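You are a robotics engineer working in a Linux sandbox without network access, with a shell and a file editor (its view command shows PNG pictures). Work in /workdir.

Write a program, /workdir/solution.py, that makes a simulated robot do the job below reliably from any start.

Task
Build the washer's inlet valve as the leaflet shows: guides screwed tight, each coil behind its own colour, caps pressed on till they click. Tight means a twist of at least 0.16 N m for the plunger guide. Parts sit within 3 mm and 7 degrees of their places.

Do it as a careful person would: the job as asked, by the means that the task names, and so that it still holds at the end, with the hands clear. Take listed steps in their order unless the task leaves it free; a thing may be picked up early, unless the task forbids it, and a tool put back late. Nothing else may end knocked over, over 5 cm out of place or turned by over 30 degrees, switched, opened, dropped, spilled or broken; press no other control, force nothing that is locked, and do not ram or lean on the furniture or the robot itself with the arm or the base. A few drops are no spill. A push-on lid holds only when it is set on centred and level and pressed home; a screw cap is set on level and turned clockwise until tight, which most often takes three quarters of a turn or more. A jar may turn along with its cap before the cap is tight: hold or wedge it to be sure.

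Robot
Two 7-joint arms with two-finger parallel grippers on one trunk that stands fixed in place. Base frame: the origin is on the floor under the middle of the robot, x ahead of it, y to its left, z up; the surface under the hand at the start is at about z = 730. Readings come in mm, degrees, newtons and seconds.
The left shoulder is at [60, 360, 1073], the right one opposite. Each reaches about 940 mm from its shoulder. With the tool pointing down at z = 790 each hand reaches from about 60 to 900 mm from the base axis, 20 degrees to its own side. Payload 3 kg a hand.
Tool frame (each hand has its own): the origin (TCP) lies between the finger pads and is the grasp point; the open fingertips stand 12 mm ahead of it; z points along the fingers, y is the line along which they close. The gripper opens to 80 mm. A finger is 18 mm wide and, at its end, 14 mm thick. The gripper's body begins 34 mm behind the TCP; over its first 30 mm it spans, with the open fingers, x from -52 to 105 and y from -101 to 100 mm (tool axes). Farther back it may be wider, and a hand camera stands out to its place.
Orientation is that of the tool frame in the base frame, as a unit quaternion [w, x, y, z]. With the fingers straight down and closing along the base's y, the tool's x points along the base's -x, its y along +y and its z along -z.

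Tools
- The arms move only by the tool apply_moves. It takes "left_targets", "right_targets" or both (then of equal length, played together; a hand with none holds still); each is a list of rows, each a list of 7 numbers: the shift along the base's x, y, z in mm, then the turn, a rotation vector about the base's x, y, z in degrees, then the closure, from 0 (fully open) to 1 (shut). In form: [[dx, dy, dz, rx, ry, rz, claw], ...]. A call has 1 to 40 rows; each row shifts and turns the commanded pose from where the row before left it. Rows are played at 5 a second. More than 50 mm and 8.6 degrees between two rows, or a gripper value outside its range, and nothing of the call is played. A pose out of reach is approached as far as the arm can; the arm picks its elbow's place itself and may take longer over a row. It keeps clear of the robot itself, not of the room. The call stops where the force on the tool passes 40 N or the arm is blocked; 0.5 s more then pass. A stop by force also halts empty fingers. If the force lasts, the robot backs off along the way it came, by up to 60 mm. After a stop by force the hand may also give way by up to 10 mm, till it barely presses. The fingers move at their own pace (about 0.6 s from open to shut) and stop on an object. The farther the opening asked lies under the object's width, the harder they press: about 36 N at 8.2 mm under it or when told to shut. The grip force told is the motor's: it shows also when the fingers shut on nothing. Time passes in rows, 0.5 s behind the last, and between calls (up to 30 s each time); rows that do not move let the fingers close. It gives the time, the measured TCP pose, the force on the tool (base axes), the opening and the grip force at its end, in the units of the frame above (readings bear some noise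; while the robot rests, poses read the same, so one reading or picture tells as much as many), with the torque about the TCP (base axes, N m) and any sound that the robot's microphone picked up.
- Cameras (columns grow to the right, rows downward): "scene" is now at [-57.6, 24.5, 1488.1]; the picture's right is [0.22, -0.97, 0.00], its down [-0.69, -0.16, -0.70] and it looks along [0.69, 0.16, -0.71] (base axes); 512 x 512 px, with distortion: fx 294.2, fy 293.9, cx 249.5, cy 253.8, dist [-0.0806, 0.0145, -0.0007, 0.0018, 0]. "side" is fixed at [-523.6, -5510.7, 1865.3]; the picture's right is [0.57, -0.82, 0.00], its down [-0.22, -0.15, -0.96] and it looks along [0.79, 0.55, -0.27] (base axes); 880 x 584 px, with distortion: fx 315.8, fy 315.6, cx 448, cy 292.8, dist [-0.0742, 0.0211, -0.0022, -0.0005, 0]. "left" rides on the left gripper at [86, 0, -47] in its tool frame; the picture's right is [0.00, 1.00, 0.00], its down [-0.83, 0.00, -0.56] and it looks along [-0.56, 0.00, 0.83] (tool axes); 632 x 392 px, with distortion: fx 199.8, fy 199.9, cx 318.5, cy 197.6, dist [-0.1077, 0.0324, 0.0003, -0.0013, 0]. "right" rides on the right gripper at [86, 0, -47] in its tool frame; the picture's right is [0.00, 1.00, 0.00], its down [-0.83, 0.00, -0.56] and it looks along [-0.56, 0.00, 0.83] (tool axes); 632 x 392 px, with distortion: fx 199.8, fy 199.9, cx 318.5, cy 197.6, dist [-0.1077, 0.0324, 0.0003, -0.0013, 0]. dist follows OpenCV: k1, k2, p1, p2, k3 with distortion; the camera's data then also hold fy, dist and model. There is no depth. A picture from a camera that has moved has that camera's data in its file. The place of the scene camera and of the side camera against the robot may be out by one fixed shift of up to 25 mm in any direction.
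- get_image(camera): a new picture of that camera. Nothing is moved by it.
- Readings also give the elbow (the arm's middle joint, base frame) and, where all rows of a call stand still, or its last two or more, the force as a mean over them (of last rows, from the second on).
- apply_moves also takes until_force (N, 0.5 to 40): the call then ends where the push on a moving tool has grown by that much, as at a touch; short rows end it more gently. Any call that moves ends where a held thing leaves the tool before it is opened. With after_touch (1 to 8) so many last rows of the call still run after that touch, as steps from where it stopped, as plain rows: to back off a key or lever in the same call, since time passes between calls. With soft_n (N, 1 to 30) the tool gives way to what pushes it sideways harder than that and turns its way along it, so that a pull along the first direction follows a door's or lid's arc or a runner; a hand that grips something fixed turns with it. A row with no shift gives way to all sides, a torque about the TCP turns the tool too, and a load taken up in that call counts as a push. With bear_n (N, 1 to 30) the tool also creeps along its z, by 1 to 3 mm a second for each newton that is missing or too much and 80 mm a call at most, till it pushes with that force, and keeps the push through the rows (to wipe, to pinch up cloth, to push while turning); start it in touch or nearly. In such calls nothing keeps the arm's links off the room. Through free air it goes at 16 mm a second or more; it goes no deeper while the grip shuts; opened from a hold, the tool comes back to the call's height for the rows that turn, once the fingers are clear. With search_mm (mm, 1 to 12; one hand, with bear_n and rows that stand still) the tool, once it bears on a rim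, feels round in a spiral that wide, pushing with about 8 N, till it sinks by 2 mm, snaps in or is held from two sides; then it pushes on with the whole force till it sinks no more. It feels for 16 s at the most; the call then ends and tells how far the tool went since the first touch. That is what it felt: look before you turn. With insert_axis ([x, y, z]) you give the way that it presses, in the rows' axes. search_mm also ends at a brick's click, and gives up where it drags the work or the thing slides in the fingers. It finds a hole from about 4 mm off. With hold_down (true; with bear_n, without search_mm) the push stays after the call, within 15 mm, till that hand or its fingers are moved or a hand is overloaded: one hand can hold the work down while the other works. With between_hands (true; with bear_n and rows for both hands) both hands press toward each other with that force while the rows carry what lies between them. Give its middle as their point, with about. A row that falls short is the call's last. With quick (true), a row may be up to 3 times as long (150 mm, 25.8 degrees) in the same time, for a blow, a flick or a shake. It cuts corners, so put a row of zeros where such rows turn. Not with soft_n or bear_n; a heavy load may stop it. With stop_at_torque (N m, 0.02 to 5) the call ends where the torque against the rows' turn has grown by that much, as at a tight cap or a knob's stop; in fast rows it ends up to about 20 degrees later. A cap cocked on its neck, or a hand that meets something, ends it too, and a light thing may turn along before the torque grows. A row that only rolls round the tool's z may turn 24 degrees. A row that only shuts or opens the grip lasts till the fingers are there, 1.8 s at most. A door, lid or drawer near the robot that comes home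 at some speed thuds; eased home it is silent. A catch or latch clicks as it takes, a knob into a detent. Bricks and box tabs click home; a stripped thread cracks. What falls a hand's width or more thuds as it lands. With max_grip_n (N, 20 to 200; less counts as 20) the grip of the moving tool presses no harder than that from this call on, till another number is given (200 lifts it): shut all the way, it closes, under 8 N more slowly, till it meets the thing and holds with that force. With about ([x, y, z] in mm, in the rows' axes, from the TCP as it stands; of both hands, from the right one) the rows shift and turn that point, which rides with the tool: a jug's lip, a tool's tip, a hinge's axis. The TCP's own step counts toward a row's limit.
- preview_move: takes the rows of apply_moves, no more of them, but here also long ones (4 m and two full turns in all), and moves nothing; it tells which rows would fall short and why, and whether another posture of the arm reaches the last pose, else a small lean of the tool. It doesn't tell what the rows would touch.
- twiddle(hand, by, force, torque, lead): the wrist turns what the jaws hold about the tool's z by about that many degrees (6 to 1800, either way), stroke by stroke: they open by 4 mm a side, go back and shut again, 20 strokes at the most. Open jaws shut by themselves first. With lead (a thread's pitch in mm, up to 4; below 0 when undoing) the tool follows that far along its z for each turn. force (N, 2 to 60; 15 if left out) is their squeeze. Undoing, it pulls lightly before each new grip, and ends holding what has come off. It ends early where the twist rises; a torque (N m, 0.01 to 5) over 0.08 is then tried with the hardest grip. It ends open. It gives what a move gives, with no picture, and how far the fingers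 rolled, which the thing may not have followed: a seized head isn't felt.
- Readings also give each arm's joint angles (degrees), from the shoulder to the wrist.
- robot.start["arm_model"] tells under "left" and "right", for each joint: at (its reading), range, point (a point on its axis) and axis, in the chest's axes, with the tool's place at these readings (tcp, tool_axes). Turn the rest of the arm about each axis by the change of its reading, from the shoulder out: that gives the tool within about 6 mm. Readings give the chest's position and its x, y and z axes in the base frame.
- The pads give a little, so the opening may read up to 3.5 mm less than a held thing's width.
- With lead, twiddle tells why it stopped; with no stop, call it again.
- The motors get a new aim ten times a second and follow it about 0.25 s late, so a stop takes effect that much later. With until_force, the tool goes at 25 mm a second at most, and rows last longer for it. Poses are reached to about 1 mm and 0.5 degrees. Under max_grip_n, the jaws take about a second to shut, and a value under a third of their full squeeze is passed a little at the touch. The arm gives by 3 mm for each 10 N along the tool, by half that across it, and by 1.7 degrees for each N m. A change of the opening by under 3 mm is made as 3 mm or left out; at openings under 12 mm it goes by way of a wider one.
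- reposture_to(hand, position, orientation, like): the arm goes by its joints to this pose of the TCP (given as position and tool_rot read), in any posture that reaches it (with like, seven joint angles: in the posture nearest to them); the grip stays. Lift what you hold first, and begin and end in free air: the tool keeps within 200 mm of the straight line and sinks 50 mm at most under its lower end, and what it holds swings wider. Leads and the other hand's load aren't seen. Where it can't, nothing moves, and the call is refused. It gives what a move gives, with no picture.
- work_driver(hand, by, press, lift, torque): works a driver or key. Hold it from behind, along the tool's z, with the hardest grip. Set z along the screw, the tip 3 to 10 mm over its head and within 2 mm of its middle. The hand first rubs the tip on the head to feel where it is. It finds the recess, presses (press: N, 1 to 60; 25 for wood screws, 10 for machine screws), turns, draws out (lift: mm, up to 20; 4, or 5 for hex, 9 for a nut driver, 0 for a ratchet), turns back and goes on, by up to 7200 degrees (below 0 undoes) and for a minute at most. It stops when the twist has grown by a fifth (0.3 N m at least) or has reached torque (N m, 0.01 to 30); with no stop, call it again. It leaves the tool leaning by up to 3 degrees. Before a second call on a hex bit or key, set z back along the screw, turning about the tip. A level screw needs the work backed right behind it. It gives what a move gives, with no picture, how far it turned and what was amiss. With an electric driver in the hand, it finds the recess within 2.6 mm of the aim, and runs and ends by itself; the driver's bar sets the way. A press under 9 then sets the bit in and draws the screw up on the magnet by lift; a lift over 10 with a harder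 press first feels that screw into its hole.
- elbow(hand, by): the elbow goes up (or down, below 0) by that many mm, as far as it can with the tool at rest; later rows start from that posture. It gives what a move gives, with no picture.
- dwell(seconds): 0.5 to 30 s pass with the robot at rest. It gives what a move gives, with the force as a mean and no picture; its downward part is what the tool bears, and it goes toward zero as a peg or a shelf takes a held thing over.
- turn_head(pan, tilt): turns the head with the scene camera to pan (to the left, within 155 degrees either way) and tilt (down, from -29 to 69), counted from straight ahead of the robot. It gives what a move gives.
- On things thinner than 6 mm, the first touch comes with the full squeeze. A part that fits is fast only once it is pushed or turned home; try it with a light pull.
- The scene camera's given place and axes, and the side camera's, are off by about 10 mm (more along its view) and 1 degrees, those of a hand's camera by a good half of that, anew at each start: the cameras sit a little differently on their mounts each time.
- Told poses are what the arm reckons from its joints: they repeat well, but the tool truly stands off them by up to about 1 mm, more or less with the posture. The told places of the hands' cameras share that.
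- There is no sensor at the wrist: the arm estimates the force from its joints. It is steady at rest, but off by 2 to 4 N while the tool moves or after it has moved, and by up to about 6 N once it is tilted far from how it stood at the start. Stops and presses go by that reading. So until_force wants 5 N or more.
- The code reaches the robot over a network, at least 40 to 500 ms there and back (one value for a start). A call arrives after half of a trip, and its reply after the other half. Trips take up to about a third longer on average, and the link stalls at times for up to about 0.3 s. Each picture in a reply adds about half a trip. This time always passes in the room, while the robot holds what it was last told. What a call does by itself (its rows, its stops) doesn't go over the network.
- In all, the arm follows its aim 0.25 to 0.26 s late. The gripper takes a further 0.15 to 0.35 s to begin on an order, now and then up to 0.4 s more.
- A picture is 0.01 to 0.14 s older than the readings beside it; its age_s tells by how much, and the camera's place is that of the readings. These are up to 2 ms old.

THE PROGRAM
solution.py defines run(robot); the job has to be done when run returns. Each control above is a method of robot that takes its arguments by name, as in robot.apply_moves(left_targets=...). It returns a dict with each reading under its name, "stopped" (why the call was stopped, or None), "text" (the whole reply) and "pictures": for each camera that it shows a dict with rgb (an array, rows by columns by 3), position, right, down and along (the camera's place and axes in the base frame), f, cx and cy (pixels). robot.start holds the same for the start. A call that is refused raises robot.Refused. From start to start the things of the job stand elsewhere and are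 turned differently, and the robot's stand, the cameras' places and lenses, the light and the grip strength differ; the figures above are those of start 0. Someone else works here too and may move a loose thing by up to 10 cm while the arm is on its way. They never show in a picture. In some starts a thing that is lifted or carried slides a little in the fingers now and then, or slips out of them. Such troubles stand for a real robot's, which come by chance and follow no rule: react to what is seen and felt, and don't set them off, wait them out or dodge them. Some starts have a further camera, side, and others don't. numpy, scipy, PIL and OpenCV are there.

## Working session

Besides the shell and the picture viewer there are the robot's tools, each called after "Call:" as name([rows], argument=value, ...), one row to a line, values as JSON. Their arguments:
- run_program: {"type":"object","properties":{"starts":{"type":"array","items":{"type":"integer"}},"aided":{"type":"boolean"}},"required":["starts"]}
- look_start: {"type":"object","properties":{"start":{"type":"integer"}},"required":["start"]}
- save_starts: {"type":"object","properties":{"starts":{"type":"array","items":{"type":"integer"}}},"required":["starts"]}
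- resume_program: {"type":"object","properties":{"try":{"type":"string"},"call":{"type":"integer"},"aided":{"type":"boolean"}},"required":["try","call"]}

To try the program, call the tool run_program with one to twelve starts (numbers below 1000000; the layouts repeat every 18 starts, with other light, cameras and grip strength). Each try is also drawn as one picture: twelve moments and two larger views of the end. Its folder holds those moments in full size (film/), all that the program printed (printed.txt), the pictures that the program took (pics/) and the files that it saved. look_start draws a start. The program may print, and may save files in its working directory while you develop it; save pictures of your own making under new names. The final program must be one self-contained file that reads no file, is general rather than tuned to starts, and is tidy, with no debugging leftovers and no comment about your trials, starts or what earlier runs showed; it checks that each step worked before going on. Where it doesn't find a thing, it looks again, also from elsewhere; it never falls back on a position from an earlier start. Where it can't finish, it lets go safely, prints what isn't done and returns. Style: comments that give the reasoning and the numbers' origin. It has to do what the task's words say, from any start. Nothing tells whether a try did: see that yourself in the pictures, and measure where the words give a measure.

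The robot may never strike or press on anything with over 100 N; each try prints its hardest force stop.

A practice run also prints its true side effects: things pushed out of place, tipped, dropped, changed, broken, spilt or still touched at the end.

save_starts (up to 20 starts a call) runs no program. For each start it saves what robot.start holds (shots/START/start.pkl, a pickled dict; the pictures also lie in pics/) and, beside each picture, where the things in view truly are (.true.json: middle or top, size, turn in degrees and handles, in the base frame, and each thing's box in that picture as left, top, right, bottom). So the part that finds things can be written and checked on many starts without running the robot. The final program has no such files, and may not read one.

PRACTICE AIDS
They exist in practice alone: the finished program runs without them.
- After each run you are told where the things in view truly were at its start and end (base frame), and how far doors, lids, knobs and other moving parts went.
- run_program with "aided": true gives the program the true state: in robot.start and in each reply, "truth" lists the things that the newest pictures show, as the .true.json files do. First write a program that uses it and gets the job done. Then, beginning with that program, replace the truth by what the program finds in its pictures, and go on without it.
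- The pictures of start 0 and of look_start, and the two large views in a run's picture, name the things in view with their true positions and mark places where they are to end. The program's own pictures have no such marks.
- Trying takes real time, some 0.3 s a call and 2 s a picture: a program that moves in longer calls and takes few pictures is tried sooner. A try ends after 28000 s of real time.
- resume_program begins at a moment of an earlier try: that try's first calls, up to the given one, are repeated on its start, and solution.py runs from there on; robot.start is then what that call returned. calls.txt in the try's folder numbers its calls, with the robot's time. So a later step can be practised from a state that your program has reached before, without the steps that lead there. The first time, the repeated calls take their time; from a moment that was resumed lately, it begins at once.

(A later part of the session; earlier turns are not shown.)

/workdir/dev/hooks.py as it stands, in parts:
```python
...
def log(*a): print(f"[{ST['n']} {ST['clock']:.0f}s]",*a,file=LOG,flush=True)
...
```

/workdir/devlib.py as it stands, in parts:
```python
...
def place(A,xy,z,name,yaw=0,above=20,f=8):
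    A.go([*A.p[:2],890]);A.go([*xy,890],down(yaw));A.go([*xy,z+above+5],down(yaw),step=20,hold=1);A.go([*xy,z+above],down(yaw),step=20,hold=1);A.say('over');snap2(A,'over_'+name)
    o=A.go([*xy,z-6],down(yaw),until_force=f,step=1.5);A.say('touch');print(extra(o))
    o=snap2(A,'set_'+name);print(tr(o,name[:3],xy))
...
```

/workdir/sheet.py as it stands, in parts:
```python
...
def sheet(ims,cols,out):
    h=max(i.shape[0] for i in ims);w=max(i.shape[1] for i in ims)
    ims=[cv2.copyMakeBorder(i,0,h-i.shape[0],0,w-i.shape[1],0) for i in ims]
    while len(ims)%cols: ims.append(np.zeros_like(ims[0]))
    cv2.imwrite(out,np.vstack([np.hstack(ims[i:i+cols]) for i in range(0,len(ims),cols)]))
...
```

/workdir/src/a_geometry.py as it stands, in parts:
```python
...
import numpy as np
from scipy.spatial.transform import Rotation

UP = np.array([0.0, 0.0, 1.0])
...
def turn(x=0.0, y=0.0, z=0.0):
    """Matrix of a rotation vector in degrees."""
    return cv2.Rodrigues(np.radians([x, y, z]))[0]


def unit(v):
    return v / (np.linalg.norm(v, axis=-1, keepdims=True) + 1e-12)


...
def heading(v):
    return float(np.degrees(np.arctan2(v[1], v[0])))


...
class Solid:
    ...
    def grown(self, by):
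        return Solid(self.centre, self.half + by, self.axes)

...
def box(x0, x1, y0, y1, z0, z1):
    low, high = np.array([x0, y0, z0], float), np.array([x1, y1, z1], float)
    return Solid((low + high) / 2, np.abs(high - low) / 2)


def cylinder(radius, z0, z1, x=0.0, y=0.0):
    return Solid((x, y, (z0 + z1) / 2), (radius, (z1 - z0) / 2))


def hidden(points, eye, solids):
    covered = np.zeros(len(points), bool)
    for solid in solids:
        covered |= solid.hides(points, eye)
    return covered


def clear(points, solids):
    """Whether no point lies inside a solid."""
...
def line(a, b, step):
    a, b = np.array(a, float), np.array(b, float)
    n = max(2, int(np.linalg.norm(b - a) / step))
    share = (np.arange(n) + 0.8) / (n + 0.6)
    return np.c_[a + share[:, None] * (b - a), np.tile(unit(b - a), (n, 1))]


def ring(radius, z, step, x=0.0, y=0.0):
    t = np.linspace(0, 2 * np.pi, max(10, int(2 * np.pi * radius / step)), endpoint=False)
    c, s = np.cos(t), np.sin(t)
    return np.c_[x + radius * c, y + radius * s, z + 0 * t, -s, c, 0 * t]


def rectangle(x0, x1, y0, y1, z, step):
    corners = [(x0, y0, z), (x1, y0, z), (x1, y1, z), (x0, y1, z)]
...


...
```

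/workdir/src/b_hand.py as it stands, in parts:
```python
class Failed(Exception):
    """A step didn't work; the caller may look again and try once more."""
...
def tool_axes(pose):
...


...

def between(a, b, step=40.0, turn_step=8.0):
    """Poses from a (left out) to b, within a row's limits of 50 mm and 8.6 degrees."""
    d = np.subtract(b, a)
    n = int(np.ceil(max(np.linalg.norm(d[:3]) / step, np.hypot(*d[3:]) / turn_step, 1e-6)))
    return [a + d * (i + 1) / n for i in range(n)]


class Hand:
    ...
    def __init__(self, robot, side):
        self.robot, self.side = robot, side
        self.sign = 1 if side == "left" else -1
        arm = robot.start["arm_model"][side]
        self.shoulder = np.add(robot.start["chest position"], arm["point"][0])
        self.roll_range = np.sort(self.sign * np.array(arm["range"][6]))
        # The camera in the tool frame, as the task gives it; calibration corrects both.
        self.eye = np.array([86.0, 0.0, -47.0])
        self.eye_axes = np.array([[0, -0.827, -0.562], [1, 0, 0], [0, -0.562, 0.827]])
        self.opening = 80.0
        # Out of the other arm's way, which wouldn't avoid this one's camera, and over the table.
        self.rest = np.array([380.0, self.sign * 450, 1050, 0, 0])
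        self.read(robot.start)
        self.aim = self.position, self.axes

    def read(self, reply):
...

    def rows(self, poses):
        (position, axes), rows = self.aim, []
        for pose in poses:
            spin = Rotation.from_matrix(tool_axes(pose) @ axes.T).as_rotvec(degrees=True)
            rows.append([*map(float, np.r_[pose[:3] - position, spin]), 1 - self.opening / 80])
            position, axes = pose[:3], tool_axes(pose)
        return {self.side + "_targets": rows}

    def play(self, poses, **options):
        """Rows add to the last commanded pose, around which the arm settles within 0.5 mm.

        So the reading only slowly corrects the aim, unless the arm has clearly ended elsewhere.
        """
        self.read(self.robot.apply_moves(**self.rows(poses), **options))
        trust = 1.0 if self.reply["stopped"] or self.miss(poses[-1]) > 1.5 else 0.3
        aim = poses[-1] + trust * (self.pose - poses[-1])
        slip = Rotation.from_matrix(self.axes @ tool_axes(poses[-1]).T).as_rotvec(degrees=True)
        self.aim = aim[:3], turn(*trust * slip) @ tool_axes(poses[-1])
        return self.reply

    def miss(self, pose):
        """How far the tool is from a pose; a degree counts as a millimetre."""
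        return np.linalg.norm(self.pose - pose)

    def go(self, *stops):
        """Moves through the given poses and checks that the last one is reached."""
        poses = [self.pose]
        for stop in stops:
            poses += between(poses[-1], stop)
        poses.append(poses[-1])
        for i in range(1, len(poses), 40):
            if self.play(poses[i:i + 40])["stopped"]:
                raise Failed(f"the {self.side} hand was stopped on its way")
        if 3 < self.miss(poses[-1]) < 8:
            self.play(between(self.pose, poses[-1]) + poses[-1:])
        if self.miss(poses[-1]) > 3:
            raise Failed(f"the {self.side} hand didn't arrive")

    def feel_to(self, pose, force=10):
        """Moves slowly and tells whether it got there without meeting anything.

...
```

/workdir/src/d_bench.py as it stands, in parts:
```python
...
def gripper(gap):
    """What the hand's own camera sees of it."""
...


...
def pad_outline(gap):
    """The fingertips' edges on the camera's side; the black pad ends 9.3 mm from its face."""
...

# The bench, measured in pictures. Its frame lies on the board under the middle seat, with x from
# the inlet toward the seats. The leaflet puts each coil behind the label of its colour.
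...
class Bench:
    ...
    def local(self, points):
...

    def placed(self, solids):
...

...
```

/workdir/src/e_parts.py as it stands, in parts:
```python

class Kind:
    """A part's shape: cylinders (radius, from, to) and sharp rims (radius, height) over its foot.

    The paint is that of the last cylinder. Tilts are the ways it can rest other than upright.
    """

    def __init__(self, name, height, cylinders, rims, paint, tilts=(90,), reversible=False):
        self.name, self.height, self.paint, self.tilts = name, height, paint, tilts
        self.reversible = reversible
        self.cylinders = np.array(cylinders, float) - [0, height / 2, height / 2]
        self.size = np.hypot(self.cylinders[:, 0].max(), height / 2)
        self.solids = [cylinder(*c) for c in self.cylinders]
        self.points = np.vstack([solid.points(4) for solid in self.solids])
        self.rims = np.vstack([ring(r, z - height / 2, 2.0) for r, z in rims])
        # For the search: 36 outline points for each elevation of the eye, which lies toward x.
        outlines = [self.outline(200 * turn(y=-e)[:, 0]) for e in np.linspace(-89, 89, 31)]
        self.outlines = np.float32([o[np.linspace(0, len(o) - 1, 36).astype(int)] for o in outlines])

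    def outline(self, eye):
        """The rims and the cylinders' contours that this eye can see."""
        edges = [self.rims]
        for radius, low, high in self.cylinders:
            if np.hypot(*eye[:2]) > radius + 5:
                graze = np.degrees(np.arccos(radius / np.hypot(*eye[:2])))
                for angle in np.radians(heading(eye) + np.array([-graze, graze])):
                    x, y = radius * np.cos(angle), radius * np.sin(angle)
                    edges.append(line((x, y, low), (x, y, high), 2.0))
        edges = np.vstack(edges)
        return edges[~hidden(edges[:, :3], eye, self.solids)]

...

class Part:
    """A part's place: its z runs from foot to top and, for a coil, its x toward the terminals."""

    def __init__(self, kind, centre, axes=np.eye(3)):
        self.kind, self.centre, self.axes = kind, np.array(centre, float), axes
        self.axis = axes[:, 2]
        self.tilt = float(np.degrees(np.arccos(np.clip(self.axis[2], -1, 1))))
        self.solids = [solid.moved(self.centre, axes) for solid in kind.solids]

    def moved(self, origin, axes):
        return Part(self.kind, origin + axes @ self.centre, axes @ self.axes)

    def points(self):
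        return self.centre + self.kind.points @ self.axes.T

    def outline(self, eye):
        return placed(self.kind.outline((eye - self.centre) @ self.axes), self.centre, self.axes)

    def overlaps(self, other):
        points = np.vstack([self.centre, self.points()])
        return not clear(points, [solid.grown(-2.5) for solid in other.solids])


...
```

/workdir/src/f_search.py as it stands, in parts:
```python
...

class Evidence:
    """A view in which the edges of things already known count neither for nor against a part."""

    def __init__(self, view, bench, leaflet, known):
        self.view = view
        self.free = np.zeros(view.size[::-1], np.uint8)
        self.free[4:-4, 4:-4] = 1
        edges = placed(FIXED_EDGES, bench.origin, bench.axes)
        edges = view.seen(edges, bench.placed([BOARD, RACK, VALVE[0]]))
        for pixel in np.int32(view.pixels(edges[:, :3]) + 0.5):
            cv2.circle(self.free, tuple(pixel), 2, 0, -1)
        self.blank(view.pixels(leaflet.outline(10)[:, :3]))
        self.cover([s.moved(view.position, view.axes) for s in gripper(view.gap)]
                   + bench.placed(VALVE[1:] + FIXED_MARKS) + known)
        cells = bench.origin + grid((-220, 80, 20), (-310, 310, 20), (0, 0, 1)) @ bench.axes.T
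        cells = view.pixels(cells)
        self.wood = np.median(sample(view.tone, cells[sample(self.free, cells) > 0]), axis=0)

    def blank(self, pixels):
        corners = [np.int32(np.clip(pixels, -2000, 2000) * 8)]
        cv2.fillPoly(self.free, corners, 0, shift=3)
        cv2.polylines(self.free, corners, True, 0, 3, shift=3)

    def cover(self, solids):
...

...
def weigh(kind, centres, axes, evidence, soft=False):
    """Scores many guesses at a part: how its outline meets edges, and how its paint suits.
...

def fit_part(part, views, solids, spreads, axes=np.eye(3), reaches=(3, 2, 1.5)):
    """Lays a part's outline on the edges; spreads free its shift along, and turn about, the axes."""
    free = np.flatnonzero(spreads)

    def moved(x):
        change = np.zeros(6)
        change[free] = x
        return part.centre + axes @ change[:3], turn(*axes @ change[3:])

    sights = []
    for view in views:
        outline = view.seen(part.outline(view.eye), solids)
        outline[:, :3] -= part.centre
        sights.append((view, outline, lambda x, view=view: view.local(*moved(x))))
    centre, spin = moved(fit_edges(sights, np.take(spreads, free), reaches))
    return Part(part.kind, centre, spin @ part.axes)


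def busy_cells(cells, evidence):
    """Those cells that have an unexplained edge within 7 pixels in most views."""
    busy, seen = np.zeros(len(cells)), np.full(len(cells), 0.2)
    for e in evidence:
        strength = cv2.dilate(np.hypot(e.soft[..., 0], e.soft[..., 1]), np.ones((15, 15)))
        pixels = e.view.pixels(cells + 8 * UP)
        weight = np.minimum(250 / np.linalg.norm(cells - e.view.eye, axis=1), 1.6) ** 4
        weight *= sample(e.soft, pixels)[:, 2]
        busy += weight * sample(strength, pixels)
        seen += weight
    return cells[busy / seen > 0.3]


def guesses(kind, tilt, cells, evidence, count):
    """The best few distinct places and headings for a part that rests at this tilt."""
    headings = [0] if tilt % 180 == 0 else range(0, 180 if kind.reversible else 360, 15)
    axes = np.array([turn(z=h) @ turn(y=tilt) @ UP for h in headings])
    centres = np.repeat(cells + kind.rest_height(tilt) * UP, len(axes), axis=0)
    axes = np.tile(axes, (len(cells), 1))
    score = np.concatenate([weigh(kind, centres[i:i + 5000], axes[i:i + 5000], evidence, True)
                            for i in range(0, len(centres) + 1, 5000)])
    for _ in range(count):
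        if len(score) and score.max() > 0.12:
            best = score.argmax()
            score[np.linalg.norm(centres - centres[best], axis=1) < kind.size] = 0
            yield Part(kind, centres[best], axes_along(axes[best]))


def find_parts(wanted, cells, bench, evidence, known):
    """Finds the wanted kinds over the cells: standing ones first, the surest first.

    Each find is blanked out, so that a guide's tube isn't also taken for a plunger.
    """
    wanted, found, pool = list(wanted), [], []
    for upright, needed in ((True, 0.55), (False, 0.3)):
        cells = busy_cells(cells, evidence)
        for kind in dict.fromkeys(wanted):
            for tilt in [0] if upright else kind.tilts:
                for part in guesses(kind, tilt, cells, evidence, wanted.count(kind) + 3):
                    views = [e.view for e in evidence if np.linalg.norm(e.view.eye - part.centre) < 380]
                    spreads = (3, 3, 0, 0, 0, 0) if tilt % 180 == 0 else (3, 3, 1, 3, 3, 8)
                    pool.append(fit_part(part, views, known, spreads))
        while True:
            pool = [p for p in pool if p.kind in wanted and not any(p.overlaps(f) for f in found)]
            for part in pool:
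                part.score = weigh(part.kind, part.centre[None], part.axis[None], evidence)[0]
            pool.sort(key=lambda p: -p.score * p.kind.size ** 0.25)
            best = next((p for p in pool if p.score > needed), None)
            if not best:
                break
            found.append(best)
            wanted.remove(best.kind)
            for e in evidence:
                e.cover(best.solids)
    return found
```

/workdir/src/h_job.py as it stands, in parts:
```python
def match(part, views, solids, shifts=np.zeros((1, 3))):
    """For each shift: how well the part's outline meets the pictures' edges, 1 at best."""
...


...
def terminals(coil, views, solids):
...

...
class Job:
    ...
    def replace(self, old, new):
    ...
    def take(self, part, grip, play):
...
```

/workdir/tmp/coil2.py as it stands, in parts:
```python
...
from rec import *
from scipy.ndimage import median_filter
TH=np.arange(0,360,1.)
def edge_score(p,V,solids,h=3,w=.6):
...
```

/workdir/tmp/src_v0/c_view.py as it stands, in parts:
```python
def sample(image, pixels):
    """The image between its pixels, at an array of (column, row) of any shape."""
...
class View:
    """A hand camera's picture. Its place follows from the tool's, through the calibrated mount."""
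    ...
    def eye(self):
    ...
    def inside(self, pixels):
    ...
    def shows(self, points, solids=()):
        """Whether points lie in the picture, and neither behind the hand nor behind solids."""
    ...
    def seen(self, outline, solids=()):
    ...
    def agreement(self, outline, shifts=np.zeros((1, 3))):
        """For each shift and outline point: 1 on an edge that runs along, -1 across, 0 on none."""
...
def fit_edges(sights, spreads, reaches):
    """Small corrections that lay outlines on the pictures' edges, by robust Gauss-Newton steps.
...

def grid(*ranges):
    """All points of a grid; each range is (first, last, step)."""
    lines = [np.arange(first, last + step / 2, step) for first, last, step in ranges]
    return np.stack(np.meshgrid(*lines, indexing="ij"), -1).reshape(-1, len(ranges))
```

```bash
cd /workdir && cp -r src tmp/src_v1 && python3 - <<'EOF'
import re
a=open('src/a_geometry.py').read()
a+='''

class Shape:
    """The solids of a thing, and those of its edges that show well in pictures."""

    def __init__(self, name, solids, edges):
        self.name, self.solids, self.edges = name, solids, np.vstack(edges)

    def outline(self, eye):
        return self.edges[~hidden(self.edges[:, :3], eye, self.solids)]


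class Thing:
    """A shape at a place. A part's z runs from foot to top, a coil's x toward its terminals."""

    def __init__(self, kind, origin, axes=np.eye(3)):
        self.kind, self.origin, self.axes = kind, np.array(origin, float), axes
        self.axis, self.yaw = axes[:, 2], heading(axes[:, 0])
        self.tilt = float(np.degrees(np.arccos(np.clip(self.axis[2], -1, 1))))

    @functools.cached_property
    def solids(self):
        return self.bears(self.kind.solids)

    def at(self, points):
        """Points of its own frame, told in the outer one."""
        return self.origin + np.asarray(points) @ self.axes.T

    def bears(self, items):
        """Solids or things of its own frame, told in the outer one."""
        return [item.moved(self.origin, self.axes) for item in items]

    def moved(self, origin, axes):
        return Thing(self.kind, origin + axes @ self.origin, axes @ self.axes)

    def shifted(self, shift, spin=np.eye(3)):
        return Thing(self.kind, self.origin + shift, spin @ self.axes)

    def outline(self, eye):
        return placed(self.kind.outline((eye - self.origin) @ self.axes), self.origin, self.axes)


def solids_of(things):
    return [solid for thing in things for solid in thing.solids]
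'''
a=a.replace('''def unit(v):''','''def grid(*ranges):
    """All points of a grid; each range is one value or (first, last, step)."""
    lines = [np.arange(r[0], r[1] + r[2] / 2, r[2]) if np.ndim(r) else [r] for r in ranges]
    return np.stack(np.meshgrid(*lines, indexing="ij"), -1).reshape(-1, len(ranges)).astype(float)


def unit(v):''')
a=a.replace('''def ring(''','''def ring(''')
open('src/a_geometry.py','w').write(a)

c=open('src/c_view.py').read()
c=c[:c.index('def grid(')]
c+='''def match(thing, views, solids, shifts=np.zeros((1, 3)), most=1000):
    """For each shift: how well the thing's outline meets the pictures' edges, 1 at best."""
    found = [view.agreement(seen[::len(seen) // most + 1], shifts) for view in views
             if len(seen := view.seen(thing.outline(view.eye), solids))]
    return np.hstack(found + [np.zeros((len(shifts), 3))]).mean(1)


def scan(thing, views, solids, reach, swing=np.zeros(3), axes=np.eye(3)):
    """Tries all shifts within reach along the axes, and turns up to the swing's rotation vector."""
    step = max(1, max(reach) // 9)
    shifts = grid(*[(-far, far, step) for far in reach]) @ axes.T
    shares = np.linspace(-1, 1, 9) if np.any(swing) else [0]
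    turned = [thing.shifted(0, turn(*share * (axes @ swing))) for share in shares]
    scores = np.array([match(t, views, solids, shifts, 90) - 0.02 * abs(share)
                       for t, share in zip(turned, shares)])
    scores -= 0.04 * np.linalg.norm(shifts, axis=1) / max(reach)
    i, j = np.unravel_index(scores.argmax(), scores.shape)
    return turned[i].shifted(shifts[j])


def fit(thing, views, solids, spreads, axes=np.eye(3)):
    """Lays the outline on the edges; spreads free its shift along, and its turn about, the axes."""
    free = np.flatnonzero(spreads)

    def changed(x):
        change = np.zeros(6)
        change[free] = x
        return axes @ change[:3], turn(*axes @ change[3:])

    def frame(view, x):
        shift, spin = changed(x)
        return view.local(thing.origin + shift, spin)

    sights = [(view, placed(view.seen(thing.outline(view.eye), solids), -thing.origin, np.eye(3)),
               functools.partial(frame, view)) for view in views]
    return thing.shifted(*changed(fit_edges(sights, np.take(spreads, free), (3, 2, 1.5))))


def measure(thing, views, solids, spreads, reach, swing=np.zeros(3), axes=np.eye(3)):
    """The thing as the views show it near where it is expected, and how well it matches there."""
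    thing = fit(scan(thing, views, solids, reach, swing, axes), views, solids, spreads, axes)
    return thing, match(thing, views, solids)[0]
'''
open('src/c_view.py','w').write(c)

d=open('src/d_bench.py').read()
d=d[:d.index('# The bench, measured')]
d+='''# Board, valve body and leaflet, measured in pictures. The valve's frame lies on the board under
# the middle seat, with x from the inlet toward the seats; the board's is where the valve stands at
# first. The leaflet puts each coil behind the label of its colour.
SEATS = {"red": 64.0, "blue": 0.0, "yellow": -64.0}
INLET = -58.0
TABLE, PLATE, BLOCK = -10.0, 8.0, 30.0
LABELS = [rectangle(-92, -77.8, y - 21, y + 21, PLATE + 1, 4.5) for y in SEATS.values()]
VALVE = Shape("valve body",
              [box(-96, 40, -100, 100, 0, PLATE), box(-21.6, 21.6, -87.6, 87.6, 0, BLOCK),
               box(-46, 0, -12, 12, 0, BLOCK - 2), cylinder(15, 0, 42, INLET)]
              + [cylinder(16, 0, 38, 0, y) for y in SEATS.values()]
              + [box(0, 48, y - 7, y + 7, PLATE, 26) for y in SEATS.values()],
              [rectangle(-96, 40, -100, 100, PLATE, 7), ring(10.7, 42.4, 3, INLET),
               rectangle(-21.6, 21.6, -87.6, 87.6, BLOCK, 4), *LABELS])
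BOARD = Shape("board",
              [box(-600, 900, -900, 900, TABLE - 400, TABLE), box(-241, 99, -330, 330, TABLE, 0),
               box(-215, -97, 136, 164, 0, 12.5)],
              [rectangle(-241, 99, -330, 330, z, 1.5) for z in (TABLE, 0)]
              + [rectangle(-215, -97, 136, 164, z, 1.5) for z in (0, 12.5)]
              + [ring(5, 12.5, 1.5, x, 150) for x in (-111, -156, -201)]
              + [rectangle(-238, -220, -62, 62, 0.5, 1.5)])
# An A3 sheet that leans back by 30 degrees. Its frame lies in the middle of its lower edge, with x
# up the sheet. The solid is 6 mm larger all round for the fit's error, and covers the prop too.
LEAFLET = Shape("leaflet", [box(-20, 306, -216, 216, -90, 3)], [rectangle(0, 297, -210, 210, 0, 10)])


def spot_valve(views, board_height):
    """Looks for the valve's three coloured labels on their grey plate, in plan views of 2 mm cells."""
    labels = np.full((18, 106, 3), (200, 150, 90), np.float32)
    labels[5:, 3:103] = 90, 98, 115
    for y, colour in zip(SEATS.values(), ((215, 70, 65), (70, 115, 190), (215, 200, 80))):
        labels[7:14, int(y / 2) + 43:int(y / 2) + 64] = colour
    labels = np.log(cv2.GaussianBlur(labels, (0, 0), 0.8) + 12)
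    corner = np.array([-105, -105, PLATE])
    cells = grid((200, 1000, 2), (-600, 600, 2), board_height + PLATE).reshape(401, 601, 3)
    best, valve = 0.6, None
    for view, yaw in itertools.product(views, range(-40, 41, 5)):
        points = cells @ turn(z=yaw).T
        pixels = view.pixels(points)
        plan = sample(view.tone, np.clip(pixels, 0, view.size - 1))
        plan -= 0.7 * plan.mean(2, keepdims=True)
        likeness = cv2.matchTemplate(
            plan, labels - 0.7 * labels.mean(2, keepdims=True), cv2.TM_CCOEFF_NORMED)
        likeness *= view.inside(pixels)[9:-8, 53:-52]
        if likeness.max() > best:
            best = likeness.max()
            found = points[np.unravel_index(likeness.argmax(), likeness.shape)]
            valve = Thing(VALVE, found - turn(z=yaw) @ corner, turn(z=yaw))
    return valve


def centre_on_pads(hand, views):
    """Shifts the camera's mount until the fingertips are seen where they are."""
    shifts = grid((-16, 16, 0.8), (-16, 16, 0.8), (-28, 28, 1.6)) @ hand.eye_axes.T
    score = sum(v.agreement(placed(pad_outline(v.gap)[::2], v.position, v.axes),
                            -shifts @ v.axes.T).mean(1) for v in views)
    hand.eye = hand.eye + shifts[score.argmax()]


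def calibrate(valve, hands, views):
    """Fits the valve's place and both cameras' mounts to the valve's and the fingertips' edges."""
    def frame(view, origin, axes, on_valve, x):
        origin, axes = view.local(origin, axes)
        shift, spin = (x[:3], x[3]) if on_valve else (np.zeros(3), 0)
        mount = x[4:].reshape(-1, 6)[hands.index(view.hand)]
        back = turn(*mount[3:]).T
        return back @ (origin + axes @ shift - mount[:3]), back @ axes @ turn(z=spin)

    for hand in hands:
        centre_on_pads(hand, [view for view in views if view.hand is hand][:3])
    # Seen through an uncalibrated camera, the valve may seem some 20 mm and 4 degrees off.
    valve = scan(valve, views[::2], [], (24, 24, 12), (0, 0, 4))
    for reaches in ((5, 4, 3), (2, 1.5)):
        sights = []
        for view in views:
            points = valve.at(VALVE.edges[:, :3])
            near = np.linalg.norm(points - view.eye, axis=1) < 330
            sights += [(view, VALVE.edges[near & view.shows(points, valve.solids)],
                        functools.partial(frame, view, valve.origin, valve.axes, True)),
                       (view, pad_outline(view.gap),
                        functools.partial(frame, view, view.position, view.axes, False))]
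        x = fit_edges(sights, [5, 5, 5, 2] + [3, 3, 3, 1, 1, 1] * len(hands), reaches)
        valve = valve.shifted(valve.axes @ x[:3], turn(z=x[3]))
        for hand, mount in zip(hands, x[4:].reshape(-1, 6)):
            hand.eye = hand.eye + hand.eye_axes @ mount[:3]
            hand.eye_axes = hand.eye_axes @ turn(*mount[3:])
    return valve


def find_leaflet(board, views):
    """Searches behind the board for the sheet's lower edge and its two sides."""
    edges = np.vstack([line((0, -210, 0), (0, 210, 0), 40)]
                      + [line((0, y, 0), (120, y, 0), 30) for y in (-210, 210)])
    best, leaflet = -1.0, Thing(LEAFLET, board.origin, board.axes @ turn(y=-60))
    for spins, shifts in ((np.arange(-30, 31, 1.5), grid((104, 330, 2), (-400, 400, 10), TABLE + 3)),
                          (np.arange(-1, 1.1, 0.5), grid((-4, 4, 1), (-30, 30, 1.5), 0))):
        base, shifts = leaflet, shifts @ turn(z=leaflet.yaw).T
        for spin in spins:
            outline = placed(edges, base.origin, turn(z=spin) @ base.axes)
            score = sum(view.agreement(outline, shifts).mean(1) for view in views)
            if score.max() > best:
                best, leaflet = score.max(), base.shifted(shifts[score.argmax()], turn(z=spin))
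    return leaflet
'''
open('src/d_bench.py','w').write(d)

e=open('src/e_parts.py').read()
e=e[:e.index('class Part:')]
e=e.replace('class Kind:','class Kind(Shape):').replace('''        self.name, self.height, self.paint, self.tilts = name, height, paint, tilts
        self.reversible = reversible
        self.cylinders = np.array(cylinders, float) - [0, height / 2, height / 2]
        self.size = np.hypot(self.cylinders[:, 0].max(), height / 2)
        self.solids = [cylinder(*c) for c in self.cylinders]
        self.points = np.vstack([solid.points(4) for solid in self.solids])
        self.rims = np.vstack([ring(r, z - height / 2, 2.0) for r, z in rims])
''','''        self.height, self.paint, self.tilts, self.reversible = height, paint, tilts, reversible
        self.cylinders = np.array(cylinders, float) - [0, height / 2, height / 2]
        super().__init__(name, [cylinder(*c) for c in self.cylinders],
                         [ring(r, z - height / 2, 2.0) for r, z in rims])
        self.size = np.hypot(self.cylinders[:, 0].max(), height / 2)
        self.points = np.vstack([solid.points(4) for solid in self.solids])
''').replace('edges = [self.rims]','edges = [self.edges]')
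e+='''# A coil's two terminals are plates 8 mm apart that stand out by 5 mm at half its height.
TERMINALS = np.vstack([line((x0, y + aside, z0), (22.7, y + aside, z1), 0.9) for y in (-4, 4)
                       for x0, aside, z0, z1 in ((18, -0.6, 3, 3), (18, 0.6, 3, 3), (18, 0, -3, -3),
                                                 (22.7, 0, -3, 3))])
TERMINAL_FACES = np.vstack([grid((18.2, 22.2, 1), (-4, 4, 8), z) for z in (-2.5, 0, 2, 3)])


def turned_to_terminals(coil, views, solids):
    """The standing coil with its x toward the terminals, which show by their edges and colour."""
    solids = solids + [solid.grown(1) for solid in coil.solids]
    outline = np.vstack([placed(TERMINALS, coil.origin, turn(z=yaw)) for yaw in range(360)])
    faces = np.array([coil.origin + TERMINAL_FACES @ turn(z=yaw).T for yaw in range(360)])
    total, count = np.zeros((2, 360)), np.full((2, 360), 8.0)
    for view in views:
        tone = sample(view.tone, view.pixels(faces))
        odd = np.linalg.norm(tone - median_filter(tone, (61, 1, 1), mode="wrap"), axis=2)
        for i, (points, score) in enumerate(((outline[:, :3], view.agreement(outline)),
                                             (faces.reshape(-1, 3), odd / (odd + 0.3)))):
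            shown = view.shows(points, solids).reshape(360, -1)
            total[i] += (score.reshape(360, -1) * shown).sum(1)
            count[i] += shown.sum(1)
    return Thing(coil.kind, coil.origin, turn(z=(total / count).sum(0).argmax()))
'''
open('src/e_parts.py','w').write(e)
a=open('src/a_geometry.py').read().replace('from scipy.spatial','from scipy.ndimage import median_filter\nfrom scipy.spatial')
open('src/a_geometry.py','w').write(a)

f=open('src/f_search.py').read()
f='\n\n'+f[f.index('class Evidence:'):]
old=f[f.index('    def __init__(self, view, bench'):f.index('    def blank(')]
f=f.replace(old,'''    def __init__(self, view, room):
        self.view = view
        self.free = np.zeros(view.size[::-1], np.uint8)
        self.free[4:-4, 4:-4] = 1
        board, valve, leaflet = room.board, room.valve, room.leaflet
        edges = np.vstack([board.outline(view.eye), placed(PLATE_EDGES, valve.origin, valve.axes)])
        for pixel in np.int32(view.pixels(view.seen(edges, valve.solids)[:, :3]) + 0.5):
            cv2.circle(self.free, tuple(pixel), 2, 0, -1)
        self.blank(view.pixels(leaflet.at(LEAFLET.edges[:, :3])))
        self.cover([solid.moved(view.position, view.axes) for solid in gripper(view.gap)]
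                   + room.assembly()[1:])
        cells = view.pixels(board.at(grid((-220, 80, 20), (-310, 310, 20), 0)))
        cells = cells[sample(self.free, cells) > 0]
        self.wood = np.median(sample(view.tone, cells) if len(cells) > 20 else view.tone[::9, 300], 0)

''')
f=f.replace('class Evidence:','''PLATE_EDGES = np.vstack([rectangle(-96, 40, -100, 100, z, 1.5) for z in (0, PLATE)]
                        + [rectangle(-92, -78, y - 21, y + 21, PLATE + 1, 1.5) for y in SEATS.values()])


class Evidence:''')
f=f[:f.index('def fit_part(')]+f[f.index('def busy_cells('):]
f=f.replace('yield Part(','yield Thing(')
f=f[:f.index('def find_parts(')]+'''def overlap(part, other):
    points = np.vstack([part.origin, part.at(part.kind.points)])
    return not clear(points, [solid.grown(-2.5) for solid in other.solids])


def find_parts(wanted, cells, views, room):
    """Finds the wanted kinds over the cells: standing ones first, the surest first.

    Each find is blanked out, so that a guide's tube isn't also taken for a plunger.
    """
    evidence, known = [Evidence(view, room) for view in views], room.board.solids + room.assembly()
    wanted, found, pool = list(wanted), [], []
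    for any_tilt, needed in ((False, 0.55), (True, 0.3)):
        cells = busy_cells(cells, evidence)
        for kind in dict.fromkeys(wanted):
            for tilt in (0,) + kind.tilts * any_tilt:
                for part in guesses(kind, tilt, cells, evidence, wanted.count(kind) + 3):
                    near = [view for view in views if np.linalg.norm(view.eye - part.origin) < 380]
                    pool.append(fit(part, near, known, LYING if tilt % 180 else STANDING))
        while True:
            pool = [p for p in pool if p.kind in wanted and not any(overlap(p, f) for f in found)]
            for part in pool:
                part.score = weigh(part.kind, part.origin[None], part.axis[None], evidence)[0]
            pool.sort(key=lambda p: -p.score * p.kind.size ** 0.25)
            best = next((p for p in pool if p.score > needed), None)
            if not best:
                break
            found.append(best)
            wanted.remove(best.kind)
            for e in evidence:
                e.cover(best.solids)
    return found
'''
f=f.replace('PLATE_EDGES = ','''# How far a first guess at a loose part is off, in mm along and degrees about x, y and z.
STANDING, LYING = (3, 3, 0, 0, 0, 0), (3, 3, 1, 3, 3, 8)
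PLATE_EDGES = ''',1)
open('src/f_search.py','w').write(f)

b=open('src/b_hand.py').read()
b=b[:b.index('    def rows(self')]
b=b.replace('''        self.read(robot.start)
        self.aim = self.position, self.axes
''','''        self.read(robot.start)
        self.aim = self.position, self.axes
''').replace('turn_step=8.0','turn_step=7.8')
b+='''    def rows(self, poses):
        (position, axes), rows = self.aim, []
        for pose in poses:
            spin = Rotation.from_matrix(tool_axes(pose) @ axes.T).as_rotvec(degrees=True)
            rows.append([*map(float, np.r_[pose[:3] - position, spin]), 1 - self.opening / 80])
            position, axes = pose[:3], tool_axes(pose)
        return {self.side + "_targets": rows}

    def play(self, poses, **options):
        """Rows add to the last commanded pose; a stop or the end of reach resets it to the reading."""
        self.read(self.robot.apply_moves(**self.rows(poses), **options))
        self.aim = poses[-1][:3], tool_axes(poses[-1])
        if self.reply["stopped"] or "out of reach" in self.reply["text"] or self.miss(poses[-1]) > 5:
            self.aim = self.position, self.axes
        return self.reply

    def stay(self, count, **options):
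        rows = {self.side + "_targets": [[0.0] * 6 + [1 - self.opening / 80]] * count}
        self.read(self.robot.apply_moves(**rows, **options))
        if self.reply["stopped"]:
            self.aim = self.position, self.axes

    def miss(self, pose):
        """How far the tool is from a pose; a degree counts as a millimetre."""
        return np.linalg.norm(self.pose - pose)

    def go(self, *stops):
        """Moves through the given poses in free air."""
        poses = [self.pose]
        for stop in stops:
            poses += between(poses[-1], stop)
        poses.append(poses[-1])
        for i in range(1, len(poses), 40):
            if self.play(poses[i:i + 40])["stopped"]:
                raise Failed(f"the {self.side} hand was stopped on its way")

    def ease_to(self, pose):
        """The joints' friction lets fast moves end up to 2 mm off, and slow ones 0.3 mm.

        So a slow move through free air comes before all fine work, and renews the aim.
        """
        if self.miss(pose) > 60 or not self.feel_to(pose, slack=4):
            raise Failed(f"the {self.side} hand didn't arrive")
        self.aim = self.position, self.axes

    def feel_to(self, pose, slack=1.5):
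        """Moves slowly and tells whether it got there without meeting anything.

        The force reading jumps by some newtons as the arm moves, so a first stop gets a second try.
        """
        for _ in range(2):
            way = between(self.pose, pose, 4, 3)[-38:]
            if not self.play(way + way[-1:], until_force=10)["stopped"] or self.miss(pose) < slack:
                break
        return self.miss(pose) < slack

    def feel_round(self):
        """Feels for the hole under a held part.

        The push lasts after the call, with the aim 0.4 mm a newton deeper than the tool. It is
        taken back, or the hand would spring down when it opens.
        """
        self.stay(5, bear_n=8, search_mm=4, insert_axis=[0, 0, -1])
        self.aim = self.position - 0.4 * max(self.reply[self.side + "_force"][2], 0) * UP, self.axes
        self.play([self.pose] * 2)

    def jaws(self, opening, **options):
        self.opening = float(np.clip(opening, 0, 80))
        self.stay(3, **options)

    def look(self):
        return View(self, self.robot.get_image(camera=self.side)["pictures"][self.side])
'''
open('src/b_hand.py','w').write(b)
EOF
```

```text
(no output)
```

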